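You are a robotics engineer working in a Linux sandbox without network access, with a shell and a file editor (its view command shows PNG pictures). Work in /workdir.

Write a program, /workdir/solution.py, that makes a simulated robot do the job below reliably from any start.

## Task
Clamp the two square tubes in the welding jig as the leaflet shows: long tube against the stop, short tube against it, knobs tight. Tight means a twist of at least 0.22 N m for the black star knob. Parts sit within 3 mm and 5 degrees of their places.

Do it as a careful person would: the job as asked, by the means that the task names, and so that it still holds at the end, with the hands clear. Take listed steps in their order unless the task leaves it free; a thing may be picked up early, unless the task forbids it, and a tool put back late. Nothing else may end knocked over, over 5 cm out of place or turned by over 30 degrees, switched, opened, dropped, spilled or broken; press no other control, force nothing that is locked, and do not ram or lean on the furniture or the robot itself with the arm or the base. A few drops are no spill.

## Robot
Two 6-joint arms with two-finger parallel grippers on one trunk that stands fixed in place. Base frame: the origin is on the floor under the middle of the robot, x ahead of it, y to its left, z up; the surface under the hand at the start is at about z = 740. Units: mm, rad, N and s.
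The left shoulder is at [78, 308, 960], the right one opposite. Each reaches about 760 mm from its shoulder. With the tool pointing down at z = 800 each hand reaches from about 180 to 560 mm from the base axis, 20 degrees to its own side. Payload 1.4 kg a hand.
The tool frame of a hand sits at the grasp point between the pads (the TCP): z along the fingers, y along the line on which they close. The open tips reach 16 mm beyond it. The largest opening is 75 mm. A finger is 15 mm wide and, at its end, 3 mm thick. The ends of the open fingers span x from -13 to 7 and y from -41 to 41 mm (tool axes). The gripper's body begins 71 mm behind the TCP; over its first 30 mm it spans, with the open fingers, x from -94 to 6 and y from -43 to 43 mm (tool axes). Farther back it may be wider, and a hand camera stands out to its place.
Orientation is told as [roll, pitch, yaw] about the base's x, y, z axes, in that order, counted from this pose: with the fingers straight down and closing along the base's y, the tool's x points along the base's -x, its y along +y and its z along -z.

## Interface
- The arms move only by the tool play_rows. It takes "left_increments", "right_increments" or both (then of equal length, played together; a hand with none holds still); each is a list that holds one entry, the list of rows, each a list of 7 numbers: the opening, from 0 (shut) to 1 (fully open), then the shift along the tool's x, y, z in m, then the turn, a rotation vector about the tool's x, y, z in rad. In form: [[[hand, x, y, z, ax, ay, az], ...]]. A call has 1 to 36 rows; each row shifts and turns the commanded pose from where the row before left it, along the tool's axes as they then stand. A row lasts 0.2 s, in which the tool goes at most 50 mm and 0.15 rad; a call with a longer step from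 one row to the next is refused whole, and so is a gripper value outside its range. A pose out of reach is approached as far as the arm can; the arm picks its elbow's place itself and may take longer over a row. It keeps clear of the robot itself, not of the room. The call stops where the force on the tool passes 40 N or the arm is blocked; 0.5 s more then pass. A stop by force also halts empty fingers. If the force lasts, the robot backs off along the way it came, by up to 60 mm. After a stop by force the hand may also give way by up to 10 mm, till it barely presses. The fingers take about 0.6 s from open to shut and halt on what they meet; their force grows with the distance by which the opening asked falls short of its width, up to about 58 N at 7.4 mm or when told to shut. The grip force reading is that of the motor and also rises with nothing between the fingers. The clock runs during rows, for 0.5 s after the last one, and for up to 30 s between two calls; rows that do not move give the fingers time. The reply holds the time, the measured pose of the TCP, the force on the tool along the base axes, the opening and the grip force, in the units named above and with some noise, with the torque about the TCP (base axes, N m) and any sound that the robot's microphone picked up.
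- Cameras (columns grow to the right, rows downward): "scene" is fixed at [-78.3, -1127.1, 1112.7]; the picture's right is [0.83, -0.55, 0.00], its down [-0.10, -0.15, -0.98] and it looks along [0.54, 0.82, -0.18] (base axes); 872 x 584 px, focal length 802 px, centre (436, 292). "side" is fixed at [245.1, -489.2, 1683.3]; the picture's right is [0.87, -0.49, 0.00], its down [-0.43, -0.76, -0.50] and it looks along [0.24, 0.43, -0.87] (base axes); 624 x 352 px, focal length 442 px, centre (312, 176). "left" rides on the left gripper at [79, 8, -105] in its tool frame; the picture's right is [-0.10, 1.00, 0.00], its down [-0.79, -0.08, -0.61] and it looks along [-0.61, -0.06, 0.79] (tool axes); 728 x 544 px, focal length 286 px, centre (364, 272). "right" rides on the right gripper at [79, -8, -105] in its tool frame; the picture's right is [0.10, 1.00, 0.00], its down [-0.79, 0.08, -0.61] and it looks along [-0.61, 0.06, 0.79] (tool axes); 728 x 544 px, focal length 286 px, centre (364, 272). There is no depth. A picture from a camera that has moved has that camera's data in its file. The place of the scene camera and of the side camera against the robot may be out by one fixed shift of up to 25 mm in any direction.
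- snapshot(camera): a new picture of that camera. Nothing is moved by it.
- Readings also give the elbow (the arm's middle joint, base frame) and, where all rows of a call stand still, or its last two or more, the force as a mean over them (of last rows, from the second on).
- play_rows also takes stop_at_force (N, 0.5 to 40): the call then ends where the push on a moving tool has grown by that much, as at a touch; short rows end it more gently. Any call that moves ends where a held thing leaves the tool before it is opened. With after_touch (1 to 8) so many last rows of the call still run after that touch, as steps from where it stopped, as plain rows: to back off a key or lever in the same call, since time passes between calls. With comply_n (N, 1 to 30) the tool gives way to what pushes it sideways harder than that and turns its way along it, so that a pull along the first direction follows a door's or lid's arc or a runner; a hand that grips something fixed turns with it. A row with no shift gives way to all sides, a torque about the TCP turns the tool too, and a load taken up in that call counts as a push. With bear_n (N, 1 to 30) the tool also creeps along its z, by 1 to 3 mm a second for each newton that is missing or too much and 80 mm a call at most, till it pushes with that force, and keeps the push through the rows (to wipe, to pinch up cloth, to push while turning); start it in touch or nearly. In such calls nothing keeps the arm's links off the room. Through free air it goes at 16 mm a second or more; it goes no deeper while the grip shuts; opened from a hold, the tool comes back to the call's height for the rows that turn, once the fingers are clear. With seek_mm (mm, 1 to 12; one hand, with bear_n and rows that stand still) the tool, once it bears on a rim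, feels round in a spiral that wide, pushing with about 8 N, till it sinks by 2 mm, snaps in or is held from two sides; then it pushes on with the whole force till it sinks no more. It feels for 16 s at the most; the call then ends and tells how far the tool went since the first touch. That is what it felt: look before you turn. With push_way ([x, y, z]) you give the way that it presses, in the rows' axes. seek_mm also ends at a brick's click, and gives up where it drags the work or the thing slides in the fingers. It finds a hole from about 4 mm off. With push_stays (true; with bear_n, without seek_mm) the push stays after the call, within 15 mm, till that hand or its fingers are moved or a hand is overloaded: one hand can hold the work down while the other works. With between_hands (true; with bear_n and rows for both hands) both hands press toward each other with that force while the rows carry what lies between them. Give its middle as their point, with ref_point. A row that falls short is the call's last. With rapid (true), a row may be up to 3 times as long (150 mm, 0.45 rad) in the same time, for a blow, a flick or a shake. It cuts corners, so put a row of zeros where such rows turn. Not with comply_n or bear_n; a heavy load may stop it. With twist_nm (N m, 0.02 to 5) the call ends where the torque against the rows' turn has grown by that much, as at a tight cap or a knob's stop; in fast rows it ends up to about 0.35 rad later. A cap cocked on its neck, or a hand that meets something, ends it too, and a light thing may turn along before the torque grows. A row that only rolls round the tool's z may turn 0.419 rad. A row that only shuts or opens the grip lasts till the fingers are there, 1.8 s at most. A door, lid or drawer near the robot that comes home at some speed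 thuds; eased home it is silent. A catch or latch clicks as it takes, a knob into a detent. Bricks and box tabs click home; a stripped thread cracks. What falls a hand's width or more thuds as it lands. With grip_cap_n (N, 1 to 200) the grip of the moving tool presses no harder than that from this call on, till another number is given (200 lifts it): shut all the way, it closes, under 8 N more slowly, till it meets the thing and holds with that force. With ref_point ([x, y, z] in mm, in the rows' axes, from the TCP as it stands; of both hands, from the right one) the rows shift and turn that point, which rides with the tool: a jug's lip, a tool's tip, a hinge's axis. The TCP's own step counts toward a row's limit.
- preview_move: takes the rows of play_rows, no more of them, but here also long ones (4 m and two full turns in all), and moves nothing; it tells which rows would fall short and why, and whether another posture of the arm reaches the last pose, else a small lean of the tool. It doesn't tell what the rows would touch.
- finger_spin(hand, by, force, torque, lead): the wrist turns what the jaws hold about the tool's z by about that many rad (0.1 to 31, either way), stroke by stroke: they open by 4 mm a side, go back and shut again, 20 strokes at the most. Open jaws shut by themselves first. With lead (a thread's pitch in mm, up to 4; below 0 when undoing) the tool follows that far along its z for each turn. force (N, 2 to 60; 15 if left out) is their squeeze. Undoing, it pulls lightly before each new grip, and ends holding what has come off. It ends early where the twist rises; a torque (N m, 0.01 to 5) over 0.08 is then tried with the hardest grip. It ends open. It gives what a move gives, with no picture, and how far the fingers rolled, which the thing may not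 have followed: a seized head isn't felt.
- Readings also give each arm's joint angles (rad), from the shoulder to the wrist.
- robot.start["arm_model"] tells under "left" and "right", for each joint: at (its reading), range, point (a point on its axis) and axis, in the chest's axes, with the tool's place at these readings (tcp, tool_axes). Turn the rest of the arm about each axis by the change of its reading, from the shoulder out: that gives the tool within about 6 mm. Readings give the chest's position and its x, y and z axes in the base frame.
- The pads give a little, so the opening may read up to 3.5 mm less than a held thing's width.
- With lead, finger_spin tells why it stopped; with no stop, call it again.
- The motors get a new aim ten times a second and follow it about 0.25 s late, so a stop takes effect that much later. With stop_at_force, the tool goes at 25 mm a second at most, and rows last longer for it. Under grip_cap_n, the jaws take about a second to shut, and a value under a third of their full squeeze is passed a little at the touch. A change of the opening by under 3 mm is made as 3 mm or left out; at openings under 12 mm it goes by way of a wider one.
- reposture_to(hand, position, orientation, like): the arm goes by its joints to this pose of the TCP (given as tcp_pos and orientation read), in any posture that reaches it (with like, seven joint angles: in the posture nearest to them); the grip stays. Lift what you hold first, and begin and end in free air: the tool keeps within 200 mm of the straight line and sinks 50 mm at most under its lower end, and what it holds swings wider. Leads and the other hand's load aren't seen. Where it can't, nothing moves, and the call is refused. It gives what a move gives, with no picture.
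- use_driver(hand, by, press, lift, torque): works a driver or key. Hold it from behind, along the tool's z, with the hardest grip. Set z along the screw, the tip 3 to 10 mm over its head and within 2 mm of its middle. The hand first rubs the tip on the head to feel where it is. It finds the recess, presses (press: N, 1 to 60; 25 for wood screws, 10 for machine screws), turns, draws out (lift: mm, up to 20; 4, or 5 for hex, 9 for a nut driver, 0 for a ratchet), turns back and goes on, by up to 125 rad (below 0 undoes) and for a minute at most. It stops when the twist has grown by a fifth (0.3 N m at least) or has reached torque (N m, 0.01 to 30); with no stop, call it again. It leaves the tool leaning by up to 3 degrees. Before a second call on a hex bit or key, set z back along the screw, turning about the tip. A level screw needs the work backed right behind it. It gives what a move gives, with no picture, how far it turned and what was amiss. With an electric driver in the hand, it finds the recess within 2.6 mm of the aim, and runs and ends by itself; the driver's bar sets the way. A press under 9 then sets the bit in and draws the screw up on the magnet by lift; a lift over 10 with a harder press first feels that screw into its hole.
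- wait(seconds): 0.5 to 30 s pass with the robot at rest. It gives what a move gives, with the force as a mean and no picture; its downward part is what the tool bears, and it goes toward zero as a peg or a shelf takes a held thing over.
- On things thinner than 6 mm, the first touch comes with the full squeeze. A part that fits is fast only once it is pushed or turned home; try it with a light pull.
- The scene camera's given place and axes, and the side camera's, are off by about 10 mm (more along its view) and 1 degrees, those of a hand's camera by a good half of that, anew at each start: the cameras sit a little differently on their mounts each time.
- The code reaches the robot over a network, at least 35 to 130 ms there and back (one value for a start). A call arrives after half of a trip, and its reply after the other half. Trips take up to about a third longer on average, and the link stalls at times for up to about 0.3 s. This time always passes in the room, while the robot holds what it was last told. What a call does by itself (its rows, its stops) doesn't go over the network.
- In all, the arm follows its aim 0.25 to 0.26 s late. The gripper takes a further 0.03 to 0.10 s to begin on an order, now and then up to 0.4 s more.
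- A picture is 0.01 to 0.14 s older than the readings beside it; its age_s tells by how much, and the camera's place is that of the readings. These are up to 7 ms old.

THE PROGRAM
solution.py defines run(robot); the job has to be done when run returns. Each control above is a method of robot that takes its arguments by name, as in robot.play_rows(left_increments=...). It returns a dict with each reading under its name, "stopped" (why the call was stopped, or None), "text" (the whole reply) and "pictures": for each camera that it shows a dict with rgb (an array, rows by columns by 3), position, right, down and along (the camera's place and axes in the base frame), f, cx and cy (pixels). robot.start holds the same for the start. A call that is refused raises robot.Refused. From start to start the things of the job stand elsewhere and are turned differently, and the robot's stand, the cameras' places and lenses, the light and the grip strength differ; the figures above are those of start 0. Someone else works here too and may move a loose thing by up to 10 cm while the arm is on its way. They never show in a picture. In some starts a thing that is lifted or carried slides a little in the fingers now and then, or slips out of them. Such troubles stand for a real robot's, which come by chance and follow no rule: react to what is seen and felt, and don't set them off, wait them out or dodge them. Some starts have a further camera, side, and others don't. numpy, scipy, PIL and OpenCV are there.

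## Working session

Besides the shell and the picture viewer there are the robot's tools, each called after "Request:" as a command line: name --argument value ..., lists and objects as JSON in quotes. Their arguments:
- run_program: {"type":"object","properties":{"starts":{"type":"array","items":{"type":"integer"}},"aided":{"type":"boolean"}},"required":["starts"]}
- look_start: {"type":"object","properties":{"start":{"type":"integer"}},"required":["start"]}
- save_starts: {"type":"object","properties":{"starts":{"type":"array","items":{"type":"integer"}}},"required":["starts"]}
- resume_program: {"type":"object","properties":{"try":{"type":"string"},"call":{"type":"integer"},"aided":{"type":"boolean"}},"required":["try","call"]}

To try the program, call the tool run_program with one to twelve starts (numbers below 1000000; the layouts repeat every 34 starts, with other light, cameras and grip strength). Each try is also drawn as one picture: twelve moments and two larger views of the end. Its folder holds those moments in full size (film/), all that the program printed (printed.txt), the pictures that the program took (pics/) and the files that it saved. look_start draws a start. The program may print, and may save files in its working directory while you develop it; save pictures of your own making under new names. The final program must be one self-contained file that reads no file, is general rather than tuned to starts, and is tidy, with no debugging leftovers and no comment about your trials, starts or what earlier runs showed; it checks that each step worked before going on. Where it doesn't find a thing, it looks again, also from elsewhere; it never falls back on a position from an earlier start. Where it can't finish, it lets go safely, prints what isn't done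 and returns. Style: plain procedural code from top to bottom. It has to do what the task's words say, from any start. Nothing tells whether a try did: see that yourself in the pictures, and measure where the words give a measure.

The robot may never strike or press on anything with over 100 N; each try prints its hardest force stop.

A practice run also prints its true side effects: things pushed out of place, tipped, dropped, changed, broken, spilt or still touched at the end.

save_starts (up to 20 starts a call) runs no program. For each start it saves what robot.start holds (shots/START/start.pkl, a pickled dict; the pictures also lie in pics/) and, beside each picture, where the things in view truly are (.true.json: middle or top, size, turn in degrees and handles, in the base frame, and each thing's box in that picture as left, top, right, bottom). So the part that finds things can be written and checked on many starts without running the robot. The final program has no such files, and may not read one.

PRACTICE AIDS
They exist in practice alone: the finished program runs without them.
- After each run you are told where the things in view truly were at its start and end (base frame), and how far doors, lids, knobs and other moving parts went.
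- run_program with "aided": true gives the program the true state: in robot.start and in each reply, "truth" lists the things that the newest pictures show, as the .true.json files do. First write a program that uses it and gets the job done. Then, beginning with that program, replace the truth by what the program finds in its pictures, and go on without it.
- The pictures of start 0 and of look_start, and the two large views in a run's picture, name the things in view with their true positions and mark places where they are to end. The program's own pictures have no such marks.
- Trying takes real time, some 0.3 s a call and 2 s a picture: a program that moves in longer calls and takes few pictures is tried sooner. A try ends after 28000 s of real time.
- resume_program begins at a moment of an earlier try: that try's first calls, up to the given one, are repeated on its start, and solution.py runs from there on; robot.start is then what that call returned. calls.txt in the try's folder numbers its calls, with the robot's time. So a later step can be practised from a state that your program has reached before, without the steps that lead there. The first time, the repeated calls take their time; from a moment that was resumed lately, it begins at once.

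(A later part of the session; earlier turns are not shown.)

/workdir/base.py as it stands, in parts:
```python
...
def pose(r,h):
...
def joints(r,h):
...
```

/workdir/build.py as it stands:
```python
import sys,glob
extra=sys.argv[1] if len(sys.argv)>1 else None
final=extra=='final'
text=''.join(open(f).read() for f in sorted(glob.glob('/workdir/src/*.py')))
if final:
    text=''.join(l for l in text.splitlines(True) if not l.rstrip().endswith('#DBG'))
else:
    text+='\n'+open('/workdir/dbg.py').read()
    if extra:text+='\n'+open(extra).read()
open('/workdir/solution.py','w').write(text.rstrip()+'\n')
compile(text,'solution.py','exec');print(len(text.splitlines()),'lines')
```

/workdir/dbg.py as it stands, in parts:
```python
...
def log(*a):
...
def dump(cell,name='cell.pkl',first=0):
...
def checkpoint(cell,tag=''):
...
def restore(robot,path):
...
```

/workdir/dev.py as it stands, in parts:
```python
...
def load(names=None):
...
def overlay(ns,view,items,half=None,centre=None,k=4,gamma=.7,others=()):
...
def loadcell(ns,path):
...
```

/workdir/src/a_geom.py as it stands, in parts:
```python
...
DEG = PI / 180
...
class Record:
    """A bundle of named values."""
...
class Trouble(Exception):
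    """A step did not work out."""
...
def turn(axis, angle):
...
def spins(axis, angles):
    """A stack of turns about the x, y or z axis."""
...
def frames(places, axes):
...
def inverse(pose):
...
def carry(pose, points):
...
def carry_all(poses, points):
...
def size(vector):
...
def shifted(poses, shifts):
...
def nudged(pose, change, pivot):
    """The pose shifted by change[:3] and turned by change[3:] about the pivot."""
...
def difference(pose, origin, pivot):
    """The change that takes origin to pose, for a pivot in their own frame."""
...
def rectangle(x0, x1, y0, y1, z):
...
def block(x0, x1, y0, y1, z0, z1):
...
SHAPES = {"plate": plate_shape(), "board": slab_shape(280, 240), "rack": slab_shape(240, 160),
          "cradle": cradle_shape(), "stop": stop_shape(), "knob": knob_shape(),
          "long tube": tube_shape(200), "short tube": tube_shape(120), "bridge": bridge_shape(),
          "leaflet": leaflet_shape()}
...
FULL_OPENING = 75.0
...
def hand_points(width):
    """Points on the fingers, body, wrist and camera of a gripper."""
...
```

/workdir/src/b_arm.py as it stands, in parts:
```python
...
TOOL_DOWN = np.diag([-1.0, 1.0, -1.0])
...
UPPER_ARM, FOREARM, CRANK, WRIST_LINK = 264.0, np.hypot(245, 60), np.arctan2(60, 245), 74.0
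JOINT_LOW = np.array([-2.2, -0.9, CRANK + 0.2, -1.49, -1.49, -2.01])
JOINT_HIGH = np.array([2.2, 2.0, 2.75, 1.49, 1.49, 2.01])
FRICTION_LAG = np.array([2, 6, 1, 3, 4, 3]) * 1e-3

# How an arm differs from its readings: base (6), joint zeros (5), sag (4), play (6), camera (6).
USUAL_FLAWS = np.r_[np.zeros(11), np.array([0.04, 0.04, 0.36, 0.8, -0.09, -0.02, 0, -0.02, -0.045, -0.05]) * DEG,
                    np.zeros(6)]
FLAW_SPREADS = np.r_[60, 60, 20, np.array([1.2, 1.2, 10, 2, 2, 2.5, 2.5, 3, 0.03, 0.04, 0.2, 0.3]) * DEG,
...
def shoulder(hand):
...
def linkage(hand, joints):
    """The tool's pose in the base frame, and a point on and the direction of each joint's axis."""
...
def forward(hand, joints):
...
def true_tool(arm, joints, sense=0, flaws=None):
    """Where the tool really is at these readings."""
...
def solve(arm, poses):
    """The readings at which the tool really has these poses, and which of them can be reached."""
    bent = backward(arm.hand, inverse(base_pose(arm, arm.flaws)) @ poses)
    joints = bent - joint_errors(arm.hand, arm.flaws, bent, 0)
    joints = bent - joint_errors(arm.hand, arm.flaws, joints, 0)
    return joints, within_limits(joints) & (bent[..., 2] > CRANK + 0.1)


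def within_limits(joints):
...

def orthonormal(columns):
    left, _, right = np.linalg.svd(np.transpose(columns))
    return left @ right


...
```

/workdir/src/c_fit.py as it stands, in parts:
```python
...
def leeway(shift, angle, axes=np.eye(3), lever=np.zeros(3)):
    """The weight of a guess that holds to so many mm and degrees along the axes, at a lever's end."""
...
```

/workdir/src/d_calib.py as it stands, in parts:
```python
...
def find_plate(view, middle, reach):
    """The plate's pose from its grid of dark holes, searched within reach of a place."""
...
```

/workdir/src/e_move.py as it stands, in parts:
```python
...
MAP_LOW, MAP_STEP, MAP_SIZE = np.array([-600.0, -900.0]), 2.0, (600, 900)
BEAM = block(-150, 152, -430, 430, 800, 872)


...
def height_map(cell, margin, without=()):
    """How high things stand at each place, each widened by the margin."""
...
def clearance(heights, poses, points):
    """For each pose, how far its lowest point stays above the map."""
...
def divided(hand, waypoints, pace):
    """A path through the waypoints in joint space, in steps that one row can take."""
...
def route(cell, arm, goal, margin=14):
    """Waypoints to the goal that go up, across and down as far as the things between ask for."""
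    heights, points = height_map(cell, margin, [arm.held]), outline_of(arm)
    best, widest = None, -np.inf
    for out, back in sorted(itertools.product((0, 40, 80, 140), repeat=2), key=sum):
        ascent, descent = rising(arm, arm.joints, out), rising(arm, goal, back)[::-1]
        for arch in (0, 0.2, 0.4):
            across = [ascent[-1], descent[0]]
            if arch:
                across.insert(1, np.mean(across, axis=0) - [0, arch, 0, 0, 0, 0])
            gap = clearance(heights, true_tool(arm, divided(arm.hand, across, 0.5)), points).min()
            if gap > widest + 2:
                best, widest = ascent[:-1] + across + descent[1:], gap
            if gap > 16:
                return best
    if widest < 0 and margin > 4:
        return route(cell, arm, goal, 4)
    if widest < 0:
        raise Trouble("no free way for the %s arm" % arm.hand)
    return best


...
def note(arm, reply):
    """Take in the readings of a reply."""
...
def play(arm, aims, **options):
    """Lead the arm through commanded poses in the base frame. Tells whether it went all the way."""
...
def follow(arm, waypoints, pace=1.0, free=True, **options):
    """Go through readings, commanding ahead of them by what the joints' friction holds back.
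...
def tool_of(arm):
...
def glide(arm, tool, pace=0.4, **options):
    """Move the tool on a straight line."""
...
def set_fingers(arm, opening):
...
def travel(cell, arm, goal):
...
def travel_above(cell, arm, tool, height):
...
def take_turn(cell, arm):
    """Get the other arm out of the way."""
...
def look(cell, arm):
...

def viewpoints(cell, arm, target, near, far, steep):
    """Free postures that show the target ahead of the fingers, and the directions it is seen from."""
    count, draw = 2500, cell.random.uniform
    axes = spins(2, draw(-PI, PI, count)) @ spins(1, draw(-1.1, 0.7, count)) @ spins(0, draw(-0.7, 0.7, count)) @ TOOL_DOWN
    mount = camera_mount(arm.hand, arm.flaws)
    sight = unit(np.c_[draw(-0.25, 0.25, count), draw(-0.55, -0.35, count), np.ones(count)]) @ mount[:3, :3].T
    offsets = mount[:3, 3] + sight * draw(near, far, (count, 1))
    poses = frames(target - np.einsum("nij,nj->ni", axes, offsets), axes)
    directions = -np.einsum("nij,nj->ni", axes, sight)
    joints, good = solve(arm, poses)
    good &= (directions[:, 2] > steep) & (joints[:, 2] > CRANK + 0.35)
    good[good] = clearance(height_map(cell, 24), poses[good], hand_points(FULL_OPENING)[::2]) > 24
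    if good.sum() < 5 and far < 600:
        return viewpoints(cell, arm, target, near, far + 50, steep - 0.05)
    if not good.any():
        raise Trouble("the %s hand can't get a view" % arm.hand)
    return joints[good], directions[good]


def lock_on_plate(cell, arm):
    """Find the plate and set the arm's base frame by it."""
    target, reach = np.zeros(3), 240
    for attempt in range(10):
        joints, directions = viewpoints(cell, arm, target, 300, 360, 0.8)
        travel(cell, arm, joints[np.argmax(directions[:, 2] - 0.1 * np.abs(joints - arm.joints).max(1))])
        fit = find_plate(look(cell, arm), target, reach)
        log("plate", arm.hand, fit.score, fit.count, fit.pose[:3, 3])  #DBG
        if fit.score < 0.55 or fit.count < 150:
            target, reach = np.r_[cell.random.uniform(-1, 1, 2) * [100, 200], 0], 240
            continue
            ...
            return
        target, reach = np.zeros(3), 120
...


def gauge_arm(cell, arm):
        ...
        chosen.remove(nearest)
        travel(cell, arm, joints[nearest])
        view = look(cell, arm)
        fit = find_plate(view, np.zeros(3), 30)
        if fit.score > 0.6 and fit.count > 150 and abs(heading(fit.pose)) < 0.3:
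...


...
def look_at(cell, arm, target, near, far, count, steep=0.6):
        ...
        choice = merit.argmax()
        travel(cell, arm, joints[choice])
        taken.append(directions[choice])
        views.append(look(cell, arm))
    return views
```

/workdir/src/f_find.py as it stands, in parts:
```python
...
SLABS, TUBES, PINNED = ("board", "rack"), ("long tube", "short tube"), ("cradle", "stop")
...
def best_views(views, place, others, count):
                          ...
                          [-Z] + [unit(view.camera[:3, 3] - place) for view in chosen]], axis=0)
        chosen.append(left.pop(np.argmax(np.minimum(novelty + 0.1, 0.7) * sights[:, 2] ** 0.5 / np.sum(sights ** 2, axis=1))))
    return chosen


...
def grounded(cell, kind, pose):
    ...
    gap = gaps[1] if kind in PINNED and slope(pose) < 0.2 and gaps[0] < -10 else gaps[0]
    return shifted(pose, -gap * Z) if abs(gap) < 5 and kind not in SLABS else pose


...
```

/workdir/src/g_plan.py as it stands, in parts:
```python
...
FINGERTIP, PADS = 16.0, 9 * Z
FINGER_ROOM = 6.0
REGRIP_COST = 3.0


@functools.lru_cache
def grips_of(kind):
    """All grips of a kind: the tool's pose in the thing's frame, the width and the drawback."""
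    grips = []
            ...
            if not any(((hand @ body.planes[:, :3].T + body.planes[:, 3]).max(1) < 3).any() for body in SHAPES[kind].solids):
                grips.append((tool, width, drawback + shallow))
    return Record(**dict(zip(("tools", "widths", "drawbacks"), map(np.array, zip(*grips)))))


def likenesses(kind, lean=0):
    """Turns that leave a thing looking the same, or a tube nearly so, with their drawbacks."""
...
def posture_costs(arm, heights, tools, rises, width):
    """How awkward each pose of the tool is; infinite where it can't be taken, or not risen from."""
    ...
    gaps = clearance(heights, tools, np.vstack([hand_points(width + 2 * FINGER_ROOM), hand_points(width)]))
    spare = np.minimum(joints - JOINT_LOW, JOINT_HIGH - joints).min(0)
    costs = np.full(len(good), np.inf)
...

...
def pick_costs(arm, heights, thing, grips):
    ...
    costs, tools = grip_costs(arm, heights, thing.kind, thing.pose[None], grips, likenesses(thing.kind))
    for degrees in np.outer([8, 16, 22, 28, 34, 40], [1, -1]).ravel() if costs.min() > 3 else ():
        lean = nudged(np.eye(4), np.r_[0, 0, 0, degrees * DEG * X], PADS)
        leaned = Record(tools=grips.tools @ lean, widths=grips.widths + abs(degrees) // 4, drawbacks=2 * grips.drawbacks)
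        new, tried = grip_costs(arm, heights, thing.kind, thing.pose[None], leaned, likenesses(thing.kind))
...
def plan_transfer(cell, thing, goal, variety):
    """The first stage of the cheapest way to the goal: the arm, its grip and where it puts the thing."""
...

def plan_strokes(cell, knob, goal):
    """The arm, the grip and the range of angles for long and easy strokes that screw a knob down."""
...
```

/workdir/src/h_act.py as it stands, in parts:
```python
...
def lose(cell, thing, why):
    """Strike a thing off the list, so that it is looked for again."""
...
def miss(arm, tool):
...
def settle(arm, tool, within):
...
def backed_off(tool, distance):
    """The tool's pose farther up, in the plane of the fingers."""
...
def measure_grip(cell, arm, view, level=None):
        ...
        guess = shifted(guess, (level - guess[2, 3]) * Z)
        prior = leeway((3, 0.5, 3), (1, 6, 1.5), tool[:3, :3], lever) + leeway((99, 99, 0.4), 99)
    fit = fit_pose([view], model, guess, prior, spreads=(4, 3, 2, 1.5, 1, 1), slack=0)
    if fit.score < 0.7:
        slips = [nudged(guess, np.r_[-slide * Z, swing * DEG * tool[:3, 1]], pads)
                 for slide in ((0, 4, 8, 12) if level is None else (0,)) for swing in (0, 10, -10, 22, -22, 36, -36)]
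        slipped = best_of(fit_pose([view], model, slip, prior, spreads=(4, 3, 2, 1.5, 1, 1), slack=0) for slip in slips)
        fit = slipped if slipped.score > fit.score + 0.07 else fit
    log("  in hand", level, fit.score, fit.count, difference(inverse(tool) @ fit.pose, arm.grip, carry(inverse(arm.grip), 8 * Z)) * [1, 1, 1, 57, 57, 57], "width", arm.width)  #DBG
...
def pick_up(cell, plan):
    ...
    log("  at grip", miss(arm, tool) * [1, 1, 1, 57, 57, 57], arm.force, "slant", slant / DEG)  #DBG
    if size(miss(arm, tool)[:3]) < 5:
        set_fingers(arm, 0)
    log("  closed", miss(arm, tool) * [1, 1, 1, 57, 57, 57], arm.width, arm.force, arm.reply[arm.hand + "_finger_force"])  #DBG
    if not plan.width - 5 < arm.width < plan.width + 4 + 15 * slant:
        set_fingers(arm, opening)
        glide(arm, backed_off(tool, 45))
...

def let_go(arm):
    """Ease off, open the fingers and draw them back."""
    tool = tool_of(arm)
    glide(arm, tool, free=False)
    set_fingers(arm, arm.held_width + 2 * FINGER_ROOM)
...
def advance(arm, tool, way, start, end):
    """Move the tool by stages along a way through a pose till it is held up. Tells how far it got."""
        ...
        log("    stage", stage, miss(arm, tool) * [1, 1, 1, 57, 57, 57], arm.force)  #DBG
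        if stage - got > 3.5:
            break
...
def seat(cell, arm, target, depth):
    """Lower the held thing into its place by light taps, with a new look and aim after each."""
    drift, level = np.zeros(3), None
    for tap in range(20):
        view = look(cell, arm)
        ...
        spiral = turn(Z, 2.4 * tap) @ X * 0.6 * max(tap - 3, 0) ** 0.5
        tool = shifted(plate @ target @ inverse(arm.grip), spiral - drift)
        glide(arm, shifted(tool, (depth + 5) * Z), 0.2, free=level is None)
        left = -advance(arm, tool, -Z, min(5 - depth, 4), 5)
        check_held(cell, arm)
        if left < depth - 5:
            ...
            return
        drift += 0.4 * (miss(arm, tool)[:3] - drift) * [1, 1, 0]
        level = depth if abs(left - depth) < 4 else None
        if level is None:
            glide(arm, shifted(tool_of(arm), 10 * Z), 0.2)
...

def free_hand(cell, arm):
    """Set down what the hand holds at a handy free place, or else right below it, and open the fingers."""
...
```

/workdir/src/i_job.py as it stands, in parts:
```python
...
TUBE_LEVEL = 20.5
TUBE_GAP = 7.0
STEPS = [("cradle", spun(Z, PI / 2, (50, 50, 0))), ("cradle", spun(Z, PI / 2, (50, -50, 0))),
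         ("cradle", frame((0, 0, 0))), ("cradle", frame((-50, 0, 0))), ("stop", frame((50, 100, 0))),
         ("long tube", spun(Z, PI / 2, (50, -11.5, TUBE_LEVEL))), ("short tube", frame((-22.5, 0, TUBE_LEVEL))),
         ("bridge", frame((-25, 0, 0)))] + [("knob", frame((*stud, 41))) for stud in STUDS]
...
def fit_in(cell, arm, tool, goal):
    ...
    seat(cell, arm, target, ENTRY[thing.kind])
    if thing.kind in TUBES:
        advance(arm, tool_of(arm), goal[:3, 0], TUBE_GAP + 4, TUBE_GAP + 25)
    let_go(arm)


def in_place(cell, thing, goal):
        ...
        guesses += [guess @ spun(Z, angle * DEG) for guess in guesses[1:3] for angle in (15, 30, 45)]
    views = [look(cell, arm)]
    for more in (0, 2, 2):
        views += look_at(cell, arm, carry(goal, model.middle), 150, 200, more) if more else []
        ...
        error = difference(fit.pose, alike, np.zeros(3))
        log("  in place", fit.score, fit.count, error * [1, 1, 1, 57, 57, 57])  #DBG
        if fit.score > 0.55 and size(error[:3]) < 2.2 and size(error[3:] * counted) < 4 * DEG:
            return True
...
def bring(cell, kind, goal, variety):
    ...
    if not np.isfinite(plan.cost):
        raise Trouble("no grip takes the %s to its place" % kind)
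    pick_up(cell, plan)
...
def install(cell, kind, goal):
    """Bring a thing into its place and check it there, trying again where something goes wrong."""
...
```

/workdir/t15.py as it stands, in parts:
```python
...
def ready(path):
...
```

```bash
cd /workdir && cp -r src src_020 && python3 - <<'EOF'
import re
def sub(f,a,b,n=1):
    t=open('src/'+f).read();assert t.count(a)>=1,(f,a);assert n!=1 or t.count(a)==1,(f,a,t.count(a));open('src/'+f,'w').write(t.replace(a,b))
sub('b_arm.py','CRANK + 0.2, -1.49','CRANK + 0.36, -1.49')
sub('b_arm.py','within_limits(joints) & (bent[..., 2] > CRANK + 0.1)','within_limits(joints) & (bent[..., 2] > CRANK + 0.1)')
sub('b_arm.py','''def orthonormal(columns):''','''def distance_to_link(points, start, end):
    link, offsets = (end - start)[..., None, :], points - start[..., None, :]
    shares = np.clip(np.sum(offsets * link, -1) / np.sum(link * link, -1), 0, 1)
    return np.linalg.norm(offsets - shares[..., None] * link, axis=-1)


def body_gap(hand, joints):
    """How far the hand stays from the robot's beam, from the arms' feet and from its own upper arm."""
    tool, pivots, _ = linkage(hand, joints)
    points, foot = carry_all(tool, HAND_HULL), shoulder("left")
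    beam = np.linalg.norm(points - np.clip(points, BEAM.corners.min(0), BEAM.corners.max(0)), axis=-1) - 12
    feet = distance_to_link(np.abs(points), foot - 90 * Z, foot) - 75
    return np.min([beam, feet, distance_to_link(points, pivots[:, 1], pivots[:, 2]) - 65], axis=(0, 2))


def orthonormal(columns):''')
sub('b_arm.py','''FRICTION_LAG = np.array([2, 6, 1, 3, 4, 3]) * 1e-3
''','''FRICTION_LAG = np.array([2, 6, 1, 3, 4, 3]) * 1e-3
BEAM = block(-150, 152, -430, 430, 800, 872)
HAND_HULL = np.vstack([rectangle(-94, 7, -52, 52, -52), rectangle(-94, 7, -52, 52, -101), rectangle(-84, -4, -40, 40, -160),
                       rectangle(73, 97, -20, 20, -101), rectangle(73, 97, -20, 20, -125), rectangle(-8, 6, -40, 40, 16)])
''')
sub('e_move.py','''BEAM = block(-150, 152, -430, 430, 800, 872)
''','')
sub('e_move.py','''            gap = clearance(heights, true_tool(arm, divided(arm.hand, across, 0.5)), points).min()
''','''            path = divided(arm.hand, across, 0.5)
            gap = min(clearance(heights, true_tool(arm, path), points).min(), body_gap(arm.hand, path).min() + 8)
''')
sub('e_move.py','''    good &= (directions[:, 2] > steep) & (joints[:, 2] > CRANK + 0.35)
''','''    good &= (directions[:, 2] > steep) & (body_gap(arm.hand, joints) > 20)
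''')
sub('e_move.py','''def viewpoints(cell''','''def look_from(cell, arm, joints):
    """Take a picture from this posture, or from as near to it as the arm gets."""
    with contextlib.suppress(Trouble):
        travel(cell, arm, joints)
    return look(cell, arm)


def viewpoints(cell''')
sub('e_move.py','''        travel(cell, arm, joints[np.argmax(directions[:, 2] - 0.1 * np.abs(joints - arm.joints).max(1))])
        fit = find_plate(look(cell, arm), target, reach)
''','''        view = look_from(cell, arm, joints[np.argmax(directions[:, 2] - 0.1 * np.abs(joints - arm.joints).max(1))])
        fit = find_plate(view, target, reach)
''')
sub('e_move.py','''        travel(cell, arm, joints[nearest])
        view = look(cell, arm)
''','''        view = look_from(cell, arm, joints[nearest])
''')
sub('e_move.py','''        travel(cell, arm, joints[choice])
        taken.append(directions[choice])
        views.append(look(cell, arm))
''','''        taken.append(directions[choice])
        views.append(look_from(cell, arm, joints[choice]))
''')
sub('g_plan.py','''    spare = np.minimum''','''    gaps = np.minimum(gaps, np.minimum(*[body_gap(arm.hand, stage) for stage in joints]) / 4)
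    spare = np.minimum''')
sub('g_plan.py','''def plan_strokes(''','''def plan_shove(cell, tube, goal):
    """The arm, and its poses before and at the touch, to push a tube home with the shut fingers."""
    way, end = goal[:3, 0], carry(goal, SHAPES[tube.kind].corners[:, 0].min() * X)
    yaws, pitches, rolls = np.meshgrid(np.arange(0, 360, 10), np.arange(-60, 41, 10), np.arange(-20, 21, 10))
    axes = spins(2, yaws.ravel() * DEG) @ spins(1, pitches.ravel() * DEG) @ spins(0, rolls.ravel() * DEG) @ TOOL_DOWN
    axes = axes[np.abs(axes[:, :, 2] @ way + 0.1) < 0.2]
    fingers = carry_all(frames(-FINGERTIP * axes[:, :, 2], axes), hand_points(0))
    lead = np.where(fingers[..., 2] < 13, fingers @ way, 0).max(1)
    touches = frames(end - FINGERTIP * axes[:, :, 2] - np.outer(lead, way), axes)
    starts, rises = shifted(touches, -(TUBE_GAP + 12) * way), np.full(len(axes), 30)
    heights = height_map(cell, 4, [tube])
    costs = np.array([lead / 5 + sum(posture_costs(arm, heights, tools, rises, 0) for tools in (starts, touches))
                      + 2 * (arm is not cell.working) for arm in cell.arms])
    hand, best = np.unravel_index(costs.argmin(), costs.shape)
    return Record(arm=cell.arms[hand], cost=costs[hand, best], start=starts[best], touch=touches[best])


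def plan_strokes(''')
sub('g_plan.py','''REGRIP_COST = 3.0
''','''REGRIP_COST = 3.0
TUBE_GAP = 7.0
''')
sub('i_job.py','''TUBE_GAP = 7.0
''','')
sub('f_find.py','sights[:, 2] ** 0.5','np.abs(sights[:, 2]) ** 0.5')
# acting
sub('h_act.py','''leeway((99, 99, 0.4), 99)''','''leeway((99, 99, 0.7), 99)''')
sub('h_act.py','''prior = leeway((3, 0.5, 3), (1, 6, 1.5), tool[:3, :3], lever)''','''prior = leeway((1.5, 0.4, 1.5), (1, 3, 1.5), tool[:3, :3], lever)''')
sub('h_act.py','''    if fit.score < 0.7:
        slips''','''    if fit.score < 0.7 and fit.count > 30:
        slips''')
sub('h_act.py','''fit = slipped if slipped.score > fit.score + 0.07 else fit''','''fit = slipped if slipped.score > max(fit.score + 0.1, 0.6) else fit''')
sub('h_act.py','''    if size(miss(arm, tool)[:3]) < 5:
        set_fingers(arm, 0)
''','''    if size(miss(arm, tool)[:3]) < 5:
        if slant > 0.3:
            glide(arm, shifted(tool, -12 * slant * Z), 0.07, free=False)
        set_fingers(arm, 0)
''')
sub('h_act.py','''        if stage - got > 3.5:''','''        if stage - got > 5.5:''')
sub('h_act.py','''    drift, level = np.zeros(3), None
''','''    level = None
''')
sub('h_act.py','''        tool = shifted(plate @ target @ inverse(arm.grip), spiral - drift)
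        glide(arm, shifted(tool, (depth + 5) * Z), 0.2, free=level is None)
        left = -advance(arm, tool, -Z, min(5 - depth, 4), 5)
''','''        tool = shifted(plate @ target @ inverse(arm.grip), spiral)
        for height in (13, 9, 5):
            glide(arm, shifted(tool, (depth + height) * Z), 0.2)
        left = -advance(arm, tool, -Z, 7 - depth, 12)
''')
sub('h_act.py','''        drift += 0.4 * (miss(arm, tool)[:3] - drift) * [1, 1, 0]
        level = depth if abs(left - depth) < 4 else None
''','''        level = depth - 0.5 if abs(left - depth) < 4 else None
''')
sub('h_act.py','''def free_hand(cell, arm):''','''def shove(cell, tube, goal):
    """Slide a tube along its cradles with the shut fingers, till it touches."""
    plan = plan_shove(cell, tube, goal)
    log("shove", plan.arm.hand, plan.cost, plan.touch[:3, 2], plan.touch[:3, 1])  #DBG
    if not np.isfinite(plan.cost):
        raise Trouble("no hand can push the %s home" % tube.kind)
    arm = plan.arm
    take_turn(cell, arm)
    arm.opening = 0
    travel_above(cell, arm, plan.start, 30)
    settle(arm, plan.start, 2)
    glide(arm, shifted(plan.touch, 16 * goal[:3, 0]), 0.07, free=False)
    log("  shoved", miss(arm, plan.touch) * [1, 1, 1, 57, 57, 57], arm.force)  #DBG
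    glide(arm, plan.start, 0.2)
    arm.opening, tube.pose = FULL_OPENING, goal
    glide(arm, shifted(plan.start, 30 * Z))


def free_hand(cell, arm):''')
sub('i_job.py','''    if thing.kind in TUBES:
        advance(arm, tool_of(arm), goal[:3, 0], TUBE_GAP + 4, TUBE_GAP + 25)
    let_go(arm)
''','''    let_go(arm)
    if thing.kind in TUBES:
        shove(cell, thing, goal)
''')
sub('i_job.py','''    views = [look(cell, arm)]
''','''    if thing.kind in TUBES:
        guesses += [shifted(alike, -gap * goal[:3, 0]) for gap in (4, 8, 12)]
    views = [look(cell, arm)]
''')
sub('i_job.py','''        log("  in place", fit.score, fit.count, error * [1, 1, 1, 57, 57, 57])  #DBG
        if fit.score > 0.55 and size''','''        ends_seen = goal[:3, 0] @ fit.weight[:3, :3] @ goal[:3, 0] > 1.5
        log("  in place", fit.score, fit.count, error * [1, 1, 1, 57, 57, 57], goal[:3, 0] @ fit.weight[:3, :3] @ goal[:3, 0])  #DBG
        if fit.score > 0.55 and ends_seen and size''')
sub('i_job.py','''        raise Trouble("no grip takes the %s to its place" % kind)''','''        lose(cell, plan.thing, "lies where no grip takes it to its place")''')
EOF
cat > t24.py <<'EOF'
from t15 import *
free,hit,lastok=pickle.load(open('body.pkl','rb'))
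g=body_gap('left',hit);print(np.sort(g)[-12:],[(body_gap('left',free)<k).mean() for k in(0,5,10)])
for path in ['runs/020_start0','runs/020_start5','runs/020_start28','runs/020_start1','runs/020_start24']:
    c=ready(path);print(path)
    for kind,goal in STEPS:
        t0=time.time();entry=shifted(goal,-TUBE_GAP*goal[:3,0]*(kind in TUBES))
        p=min([plan_transfer(c,t,entry,0) for t in c.things if t.kind==kind and not t.placed],key=lambda p:p.cost)
        if p.cost>4 or kind=='knob':print('  %-10s'%kind,'%.1fs %.1f'%(time.time()-t0,p.cost),p.arm.hand,'direct' if p.direct else 'VIA','w',p.width,'tilt %.0f lean %.0f'%(np.arcsin(p.tool[2,0])/DEG,np.arcsin(p.tool[2,1])/DEG),p.thing.pose[:3,3],flush=True)
        p.thing.pose=goal;p.thing.placed=True;c.working=p.arm
        if kind in TUBES:
            t0=time.time();s=plan_shove(c,p.thing,goal);print('    shove %.1fs'%(time.time()-t0),s.arm.hand,round(s.cost,2),s.touch[:3,2],s.touch[:3,1],s.touch[:3,3])
EOF
python3 t24.py
```

```text
[ 0.83  1.63  2.24  2.55  3.17  3.51  4.46  5.69  6.65  8.27 10.55 21.48] [np.float64(0.04577777777777778), np.float64(0.06755555555555555), np.float64(0.08955555555555555)]
runs/020_start0
  long tube  1.1s inf left direct w 25 tilt 0 lean 0 [ 175.44 -306.19  -18.06]
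    shove 0.1s right 3.91 [ 0.49  0.09 -0.87] [-0.17  0.98  0.  ] [  42.12 -118.02   34.36]
  short tube 2.1s 5.1 right direct w 25 tilt -18 lean -7 [  18.91 -300.17    4.06]
    shove 0.1s right 1.55 [ 0.06  0.34 -0.94] [-0.98  0.17  0.  ] [-88.85  -5.39  35.54]
  knob       2.0s 1.0 right direct w 31.5 tilt -33 lean 0 [ -19.36 -396.97   -8.59]
  knob       0.6s 0.7 right direct w 31.5 tilt -23 lean -0 [-156.79 -265.33   -8.61]
runs/020_start5
  stop       49.0s 9.7 left VIA w 23 tilt -42 lean 0 [138.56 299.69 -14.5 ]
  long tube  13.9s 13.1 right direct w 25 tilt -41 lean 0 [ 142.66 -273.61   -1.75]
    shove 0.0s right 2.55 [ 0.65  0.06 -0.75] [0.06 0.99 0.13] [  39.54 -118.15   32.57]
    shove 0.1s right 2.21 [ 0.09  0.52 -0.85] [-0.98 -0.09 -0.15] [-89.2   -8.24  34.15]
  knob       1.6s 0.8 left direct w 31.5 tilt -16 lean 0 [-108.01 -186.35   -8.49]
  knob       0.8s 1.0 left direct w 31.5 tilt -32 lean 1 [-150.98 -319.7    -8.46]
runs/020_start28
  stop       3.4s 14.3 left direct w 23 tilt -56 lean 16 [252.08 257.73  -9.91]
  long tube  0.8s 5.2 right direct w 25 tilt -47 lean 6 [ 134.17 -288.34   -0.44]
    shove 0.0s right 1.86 [ 0.49  0.09 -0.87] [-0.17  0.98  0.  ] [  42.12 -118.02   34.36]
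    shove 0.1s right 1.57 [ 0.06  0.34 -0.94] [-0.98  0.17  0.  ] [-88.85  -5.39  35.54]
  knob       1.9s 1.1 left direct w 31.5 tilt -28 lean 0 [-161.85 -209.45   -7.9 ]
  knob       1.0s 1.0 right direct w 31.5 tilt -23 lean 0 [-150.25 -386.4    -7.72]
runs/020_start1
    shove 0.1s right 1.67 [ 0.49  0.09 -0.87] [-0.17  0.98  0.  ] [  42.12 -118.02   34.36]
    shove 0.1s right 1.41 [ 0.    0.34 -0.94] [-1.  0.  0.] [-87.7   -5.47  35.54]
  knob       2.0s 0.9 right direct w 31.5 tilt -27 lean 0 [-134.47 -408.37   -8.86]
  knob       0.8s 1.4 right direct w 31.5 tilt -17 lean -1 [-176.87 -217.48  -23.12]
runs/020_start24
    shove 0.1s left 1.49 [ 0.34  0.   -0.94] [0. 1. 0.] [  44.53 -116.7    35.54]
    shove 0.1s left 1.04 [ 0.  0. -1.] [ 1. -0.  0.] [-87.    0.   36.5]
  knob       19.8s 1.1 left direct w 35.4 tilt 20 lean -0 [-215.32 -315.75  -25.93]
  knob       19.1s 11.3 left VIA w 35.4 tilt 28 lean -0 [-230.98 -253.69    2.11]
```

```bash
cd /workdir && python3 show.py 020_start24 | tail -5; cat > x6.py <<'EOF'
def run(robot):
    cell=restore(robot,'/workdir/runs/020_start0/state401.pkl');note(cell.working,robot.start)
    arm=cell.arms[1];take_turn(cell,arm)
    try:
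        q=np.array([0.12,1.05,0.9,0.6,-0.48,-1.18]);travel(cell,arm,q)
        for q3 in (0.8,0.7,0.64,0.6,0.56,0.52,0.48,0.44,0.4):
            q=np.array([0.12,1.05+(0.9-q3)/2,q3,0.6+(0.9-q3)/2,-0.48,-1.18]);t=true_tool(arm,q);o=[]
            for k in range(5):
                if k<3:follow(arm,[q],0.4)
                else:play(arm,[arm.aim]*2)
                o.append(np.r_[miss(arm,t)[[0,2]],1000*(arm.joints[2]-q3)].round(1))
            log(q3,*o,t[2,3])
    except Trouble as t:print('TROUBLE',t)
EOF
python3 build.py x6.py
```

```text
knob left 0.66 direct 35.4 tilt [-8.38 0.21] [-215.32 -315.75 -25.93] 0.43 |taps 1
strokes left 0.82 100.0 280.0 tilt [-4. 0.] [ 1.49 0. 27.91] |ok? 0.71 @364
knob left 11.41 VIA 35.4 tilt [28.19 -0.38] [-230.98 -253.69 2.11] 179.58 @378
knob right 2.37 direct 35.4 tilt [28.24 -0.38] [ -78.23 -263.75 8.99] 88.24 |refit knob 0.64 104 |taps 2
strokes left 1.14 110.0 290.0 tilt [-8. 0.] [ 1.96 0. 27.79] |ok? 0.77 @484
1916 lines
```

Request:
resume_program --try "020_start0" --call 401

```text
start 0: the program ran to its end; ended at 693 s after 47 calls; force stops 0; side effects: none; picture: runs/023_start0/film.png
truly, at the start (base frame, mm): fixture plate middle [540.0, -20.0, 781.0], turned -90.0 degrees; blue tube cradle middle [446.0, 432.0, 760.0], turned 145.0 degrees; blue tube cradle middle [440.0, 200.0, 762.0], turned -90.0 degrees; blue tube cradle middle [520.0, 280.0, 762.0], turned -90.0 degrees; blue tube cradle middle [520.0, 200.0, 762.0], turned -90.0 degrees; orange end stop middle [754.0, 242.0, 765.0], turned -154.0 degrees; long square tube middle [714.0, -324.0, 752.0], turned 103.0 degrees; short square tube middle [559.0, -319.0, 770.0], turned -93.0 degrees; red clamp bridge middle [505.0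, -282.0, 778.0], turned 81.0 degrees; black star knob middle [385.0, -284.0, 772.0], turned -124.0 degrees; black star knob middle [521.0, -415.0, 772.0], turned 81.0 degrees; tube board middle [514.0, -316.0, 749.0], turned -93.0 degrees; locator rack middle [520.0, 240.0, 749.0], turned -90.0 degrees
truly, at the end (base frame, mm): fixture plate middle [540.0, -20.0, 781.0], turned -90.0 degrees; blue tube cradle middle [590.0, -70.0, 770.0], turned 91.0 degrees; blue tube cradle middle [490.0, -20.0, 770.0], turned 0.0 degrees; blue tube cradle middle [590.0, 30.0, 770.0], turned -91.0 degrees; blue tube cradle middle [540.0, -20.0, 770.0], turned -179.0 degrees; orange end stop middle [590.0, 80.0, 775.0], turned 162.0 degrees; long square tube middle [714.0, -324.0, 752.0], turned 103.0 degrees; short square tube middle [559.0, -319.0, 770.0], turned -93.0 degrees; red clamp bridge middle [505.0, -282.0, 778.0], turned 81.0 degrees; black star knob middle [385.0, -284.0, 772.0], turned -124.0 degrees; black star knob middle [521.0, -415.0, 772.0], turned 81.0 degrees; tube board middle [514.0, -316.0, 749.0], turned -93.0 degrees; leaflet middle [898.0, -17.0, 873.0], turned -86.0 degrees; locator rack middle [520.0, 240.0, 749.0], turned -90.0 degrees
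```

```bash
cd /workdir && cat runs/023_start0/log.txt | sed 's/  */ /g' | cut -c1-250
```

```text
0.8 [-0.2 2.7 5.2] [-2.4 -1.6 21.7] [-1.5 -1.7 14.4] [-1.5 -1.7 14.4] [-1.5 -1.7 14.4] 97.62
0.7 [ 1.1 -2.4 -26.6] [0.6 1.1 7.3] [ 0.2 -0.8 13. ] [ 0.2 -0.9 13.2] [ 0.2 -1. 13.3] 98.22
0.64 [-1.2 -3. 19.4] [-0.5 -2.2 10.3] [ 0.6 -1.3 -19.9] [ 0.6 -1.3 -19.9] [ 0.6 -1.3 -19.9] 98.47
0.6 [ 1.2 1.2 -31.4] [0.4 1.7 9.8] [-0.5 -1.9 21.6] [-0.5 -1.8 20.6] [-0.5 -1.7 20. ] 98.59
0.56 [ 0.3 -0.5 -32.2] [ 1.4 2.2 -26.1] [ 0.8 4.1 -13.2] [ 0.8 4.1 -12.8] [ 0.8 4.1 -12.8] 98.67
0.52 [-0.3 -5.2 -8.7] [-2. -1. 61.] [ -3.8 -17.9 -72.3] [ -4.8 -21.7 -62.4] [ -4.9 -21.7 -60.9] 98.72
0.48 [ 4.6 22. -15.7] [ 0.6 -2.1 -19.1] [ 2.1 5.9 -48.1] [ 2.4 6.4 -47.1] [ 2.4 6.3 -46.4] 98.72
0.44 [-1.1 -5.1 15.3] [-1.8 -4.7 42.4] [ -2.7 -11.9 -52.8] [ -3.9 -14.9 -45.5] [ -3.9 -14.9 -45.5] 98.69
0.4 [ 3.9 15.6 -56.8] [ 5. 23. 103.8] [ -9.5 -30.3 -28.6] [ -9.2 -32.2 -19.4] [ -9.2 -32.1 -18.3] 98.62
```

```bash
cd /workdir && cat > ed.py <<'EOF'
def sub(f,a,b,n=1):
    t=open('/workdir/src/'+f).read();assert t.count(a)>=1,(f,a);assert n!=1 or t.count(a)==1,(f,a,t.count(a));open('/workdir/src/'+f,'w').write(t.replace(a,b))
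EOF
python3 - <<'EOF'
from ed import sub
sub('g_plan.py','''                grips.append((tool, width, drawback + shallow))
    return Record(**dict(zip(("tools", "widths", "drawbacks"), map(np.array, zip(*grips)))))''','''                grips.append((tool, (FINGERTIP - depth) * Z, width, drawback + shallow))
    return Record(**dict(zip(("tools", "pinches", "widths", "drawbacks"), map(np.array, zip(*grips)))))''')
sub('g_plan.py','''    for degrees in np.outer([8, 16, 22, 28, 34, 40], [1, -1]).ravel() if costs.min() > 3 else ():
        lean = nudged(np.eye(4), np.r_[0, 0, 0, degrees * DEG * X], PADS)
        leaned = Record(tools=grips.tools @ lean,''','''    for degrees in np.outer([8, 16, 22, 27, 30, 33, 36, 39], [1, -1]).ravel() if costs.min() > 3 else ():
        axes = turn(X, degrees * DEG)
        leans = frames(grips.pinches - (grips.pinches + abs(degrees) / 10 * Z) @ axes.T, axes)
        leaned = Record(tools=grips.tools @ leans,''')
sub('g_plan.py','''"""All grips of a kind: the tool's pose in the thing's frame, the width and the drawback."""''','''"""All grips of a kind: the tool's pose in the thing's frame, the pinched point, the width and the drawback."""''')
sub('h_act.py','''        if slant > 0.3:
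            glide(arm, shifted(tool, -12 * slant * Z), 0.07, free=False)''','''        if slant > 0.2:
            glide(arm, backed_off(tool, -16 * slant), 0.07, free=False)''')
sub('f_find.py','''if abs(gap) < 5 and kind not in SLABS''','''if abs(gap) < 7 and kind not in SLABS''')
EOF
cat > t19.py <<'EOF'
from t15 import *
for path,kind,step in [('runs/020_start0','long tube',5),('runs/019_start0','long tube',5),('runs/020_start5','long tube',5),('runs/020_start28','stop',4),('runs/020_start0','stop',4)]:
    c=ready(path);t=[t for t in c.things if t.kind==kind][0];t0=time.time();goal=STEPS[step][1]
    for th,(k,g) in zip([x for x in c.things if x.kind=='cradle'],STEPS):th.pose=g
    p=plan_transfer(c,t,shifted(goal,-TUBE_GAP*goal[:3,0]*(kind in TUBES)),0)
    askew = min((inverse(p.tool)@t.pose @ likeness for likeness, _ in likenesses(kind)), key=lambda grip: size(grip - p.grip))
    print(kind,'%.1fs %.1f'%(time.time()-t0,p.cost),p.arm.hand,p.direct,np.arcsin(p.tool[2,:2])/DEG,'slant',size(difference(askew, p.grip, np.zeros(3))[3:])/DEG,t.pose[:3,3],inverse(p.grip)[:3,3],solve(p.arm,p.tool[None])[0])
EOF
python3 t19.py
```

```text
long tube 15.9s 19.5 right False [-47.65  18.88] slant 27.00000103743276 [ 175.44 -306.19  -12.68] [35.53  0.   12.64] [[ 0.11  1.39  0.67  0.45 -0.65 -1.03]]
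long tube 16.2s 19.6 right False [-47.75  18.82] slant 27.0000013433722 [ 176.1  -306.31  -12.84] [ 35.53   0.   -12.64] [[ 0.11  1.39  0.66  0.45 -0.65 -1.03]]
long tube 17.1s 12.9 right True [-41.22   0.07] slant 15.99999986302052 [ 142.66 -273.61   -1.75] [72.56  0.    9.96] [[0.06 1.21 0.8  0.64 0.51 0.75]]
stop 4.4s 13.2 left True [-56.22  15.34] slant 16.75646798591981 [252.08 257.73  -9.91] [ 0.   11.34 36.44] [[ 0.02  1.39  0.65  0.02 -0.24 -0.42]]
stop 2.2s 3.1 left True [-52.18   0.02] slant 5.768083710838438e-07 [214.92 262.12  -9.98] [ 0.    8.5  28.37] [[-0.11  1.3   0.75  0.14  0.12  0.14]]
```

```bash
cd /workdir && cat > x7.py <<'EOF'
import os,glob as _g
def run(robot):
    p=[float(x) for x in robot.start['right_tcp_pos']+robot.start['left_tcp_pos']]
    for path,first,last in CASES:
        cell=restore(robot,path)
        if all(size(forward(a.hand,a.joints)[:3,3]-robot.start[a.hand+'_tcp_pos'])<3 for a in cell.arms):break
    else:raise Exception('no state')
    note(cell.working,robot.start)
    try:
        for kind,goal in STEPS[first:last]:
            install(cell,kind,goal);checkpoint(cell,kind)
    except Trouble as t:print('TROUBLE',t)
    finally:dump(cell)
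CASES=[('/workdir/runs/020_start0/state401.pkl',5,7),('/workdir/runs/020_start5/state251.pkl',5,7)]
EOF
python3 build.py x7.py
```

```text
1918 lines
```

Request:
resume_program --try "020_start0" --call 401

```text
start 0: the program ran to its end; ended at 800 s after 81 calls; force stops 0; side effects: none; picture: runs/024_start0/film.png
truly, at the start (base frame, mm): fixture plate middle [540.0, -20.0, 781.0], turned -90.0 degrees; blue tube cradle middle [446.0, 432.0, 760.0], turned 145.0 degrees; blue tube cradle middle [440.0, 200.0, 762.0], turned -90.0 degrees; blue tube cradle middle [520.0, 280.0, 762.0], turned -90.0 degrees; blue tube cradle middle [520.0, 200.0, 762.0], turned -90.0 degrees; orange end stop middle [754.0, 242.0, 765.0], turned -154.0 degrees; long square tube middle [714.0, -324.0, 752.0], turned 103.0 degrees; short square tube middle [559.0, -319.0, 770.0], turned -93.0 degrees; red clamp bridge middle [505.0, -282.0, 778.0], turned 81.0 degrees; black star knob middle [385.0, -284.0, 772.0], turned -124.0 degrees; black star knob middle [521.0, -415.0, 772.0], turned 81.0 degrees; tube board middle [514.0, -316.0, 749.0], turned -93.0 degrees; locator rack middle [520.0, 240.0, 749.0], turned -90.0 degrees
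truly, at the end (base frame, mm): fixture plate middle [540.0, -20.0, 781.0], turned -90.0 degrees; blue tube cradle middle [590.0, -70.0, 770.0], turned 90.0 degrees; blue tube cradle middle [490.0, -20.0, 770.0], turned 0.0 degrees; blue tube cradle middle [590.0, 30.0, 770.0], turned -90.0 degrees; blue tube cradle middle [540.0, -20.0, 770.0], turned 180.0 degrees; orange end stop middle [590.0, 80.0, 775.0], turned 163.0 degrees; long square tube middle [591.0, -31.0, 786.0], turned -90.0 degrees; short square tube middle [518.0, -21.0, 786.0], turned -180.0 degrees; red clamp bridge middle [505.0, -282.0, 778.0], turned 81.0 degrees; black star knob middle [384.0, -285.0, 772.0], turned -124.0 degrees; black star knob middle [521.0, -415.0, 772.0], turned 81.0 degrees; locator rack middle [520.0, 240.0, 749.0], turned -90.0 degrees; tube board middle [514.0, -316.0, 749.0], turned -93.0 degrees
```

```bash
cd /workdir && cat runs/024_start0/log.txt | grep -v "^  plate" | sed 's/  */ /g' | cut -c1-150
```

```text
long tube right 19.57 VIA 25 tilt [-47.95 19.18] [ 176.4 -306.89 -13.11] 1.59
 refit long tube 0.66 241 [-2.76 -0.08 -1.92 0.1 1.43 0.56]
 at grip [ 2.76 0.88 2.97 0.03 -0.64 0.01] [0.2 0. 1.3] slant 27.0
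 closed [13.95 4.26 8.53 0.6 -3.49 -0.09] 24.2 [-4.4 -0.5 2.8] 58.2
 in hand None 0.72 122 [ 6.1 -0.25 5.5 0.02 2.15 0.09] width 24.2
 stage -3.0 [-4.21 -2.94 0.68 -0.77 0.77 -0.07] [-0.3 0.8 -0.3]
 stage 2.0 [-3.27 -1.52 -1.39 -0.45 0.61 -0.15] [ 0.3 -0.5 1.2]
 stage 7.0 [-1.44 -0.28 -1.61 -0.06 0.35 0.04] [-1.4 -0.9 1.8]
 stage 12.0 [ 0.15 1.84 -1.72 1.24 0.41 0.18] [-1.9 -1.6 3.9]
== checkpoint 421 stage t 654.8 690.0 views 2 cpu 17.65
long tube left 4.21 direct 25 tilt [-52.72 -0.29] [-151.88 14.43 -14.51] 178.69
 refit long tube 0.87 153 [-0.05 4.56 -0. -1.43 -0.57 0.38]
 at grip [ 0.47 -0.92 0.06 -0.19 -0.46 -0.18] [-0.8 1.1 0.4] slant 0.0
 closed [ 0.46 -0.63 -0.02 -0.22 -0.3 -0.12] 24.6 [-1. 0.3 2. ] 58.2
 in hand None 0.68 32 [-1.5 0.01 1.71 0.14 -0.28 -0.38] width 24.6
 stage -9.0 [-1.31 -1.13 10.56 0.42 0.32 0.11] [ 0.5 0.5 -1.8]
 stage -4.8 [-1.23 -0.82 5.28 0.41 0.42 0.09] [-0.9 -0.4 -2.8]
 stage -0.6 [-0.6 -1.01 2.95 0.31 0.2 0.11] [-0.1 1.1 -2.1]
 stage 3.6 [-0.7 -1.91 2.16 0.01 0.13 -0.12] [-0.9 0.6 -1.3]
 seated after 1 2.16
shove right 3.91 [ 0.49 0.09 -0.87] [-0.17 0.98 0. ]
 shoved [-0.11 2.99 0.19 -1.32 0.37 -1.1 ] [-3.2 -3.1 1.3]
 in place 0.83 212 [ 0.48 2.07 -0.85 0.06 -0.64 -0.08] 4.93
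 in place 0.58 564 [-1.65 -3.14 -0.22 0.17 0.05 0. ] 6.37
 in place 0.64 856 [-0.39 1.48 0.1 -0.13 -0.55 -0.54] 11.09
== checkpoint 455 long tube t 727.1 749.7 views 9 cpu 19.91
short tube right 4.74 direct 25 tilt [-18.14 -7.74] [ 19.63 -301. 3.67] 0.2
 refit short tube 0.8 168 [-2.25 -1.53 -0.47 -0.67 -0.09 0.05]
 at grip [-0.75 0.21 -0.81 -0.02 -0.06 0.12] [ 0.1 0.4 -0.3] slant 8.0
 closed [-1.94 0.46 -0.75 -0.24 0.33 -0.01] 24.8 [0.1 0.4 0. ] 58.0
 in hand None 0.79 67 [-1.25 -0.23 0.21 0.27 0.08 0.48] width 24.8
 stage -9.0 [-0.66 0.43 9.44 -0.07 0.26 -0.07] [ 0.6 -0.1 -1.1]
 stage -4.8 [-0.5 0.36 3.49 -0.03 0.35 -0.16] [ 0.2 0.4 -1.5]
 stage -0.6 [ 0.38 0.36 2.05 0.01 -0.08 -0.16] [ 0.3 -0.1 -1.5]
 stage 3.6 [ 0.62 0.98 1.11 0.06 -0.21 -0.04] [-0.7 -0.6 -0.3]
 stage 7.8 [ 0.6 0.97 1.01 0.07 -0.21 -0.04] [ 0.7 -1.1 3.4]
 seated after 1 1.01
shove right 1.55 [ 0.06 0.34 -0.94] [-0.98 0.17 0. ]
 shoved [ 1.23 1.17 -0.06 -0.5 2.32 0.2 ] [-2.8 -0.3 1.3]
 in place 0.86 127 [ 0.84 0.01 -0.97 1.08 -1.7 -1.22] 5.69
== checkpoint 482 short tube t 727.1 799.6 views 12 cpu 23.07
```

```bash
cd /workdir && cat > t25.py <<'EOF'
from dev import *
ns=load();globals().update(ns)
c=loadcell(ns,'runs/024_start0/cell.pkl');goal=STEPS[5][1]
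oth=[t for t in c.things if t.kind!='long tube' and t.kind!='short tube']
ims=[overlay(ns,c.views[k],[(SHAPES['long tube'],goal)],half=190,centre=goal[:3,3],k=2,others=oth) for k in (4,5,6,7)]
cv2.imwrite('o.png',np.vstack([np.hstack(ims[:2]),np.hstack(ims[2:4])]))
EOF
python3 t25.py
```

```text
(no output)
```

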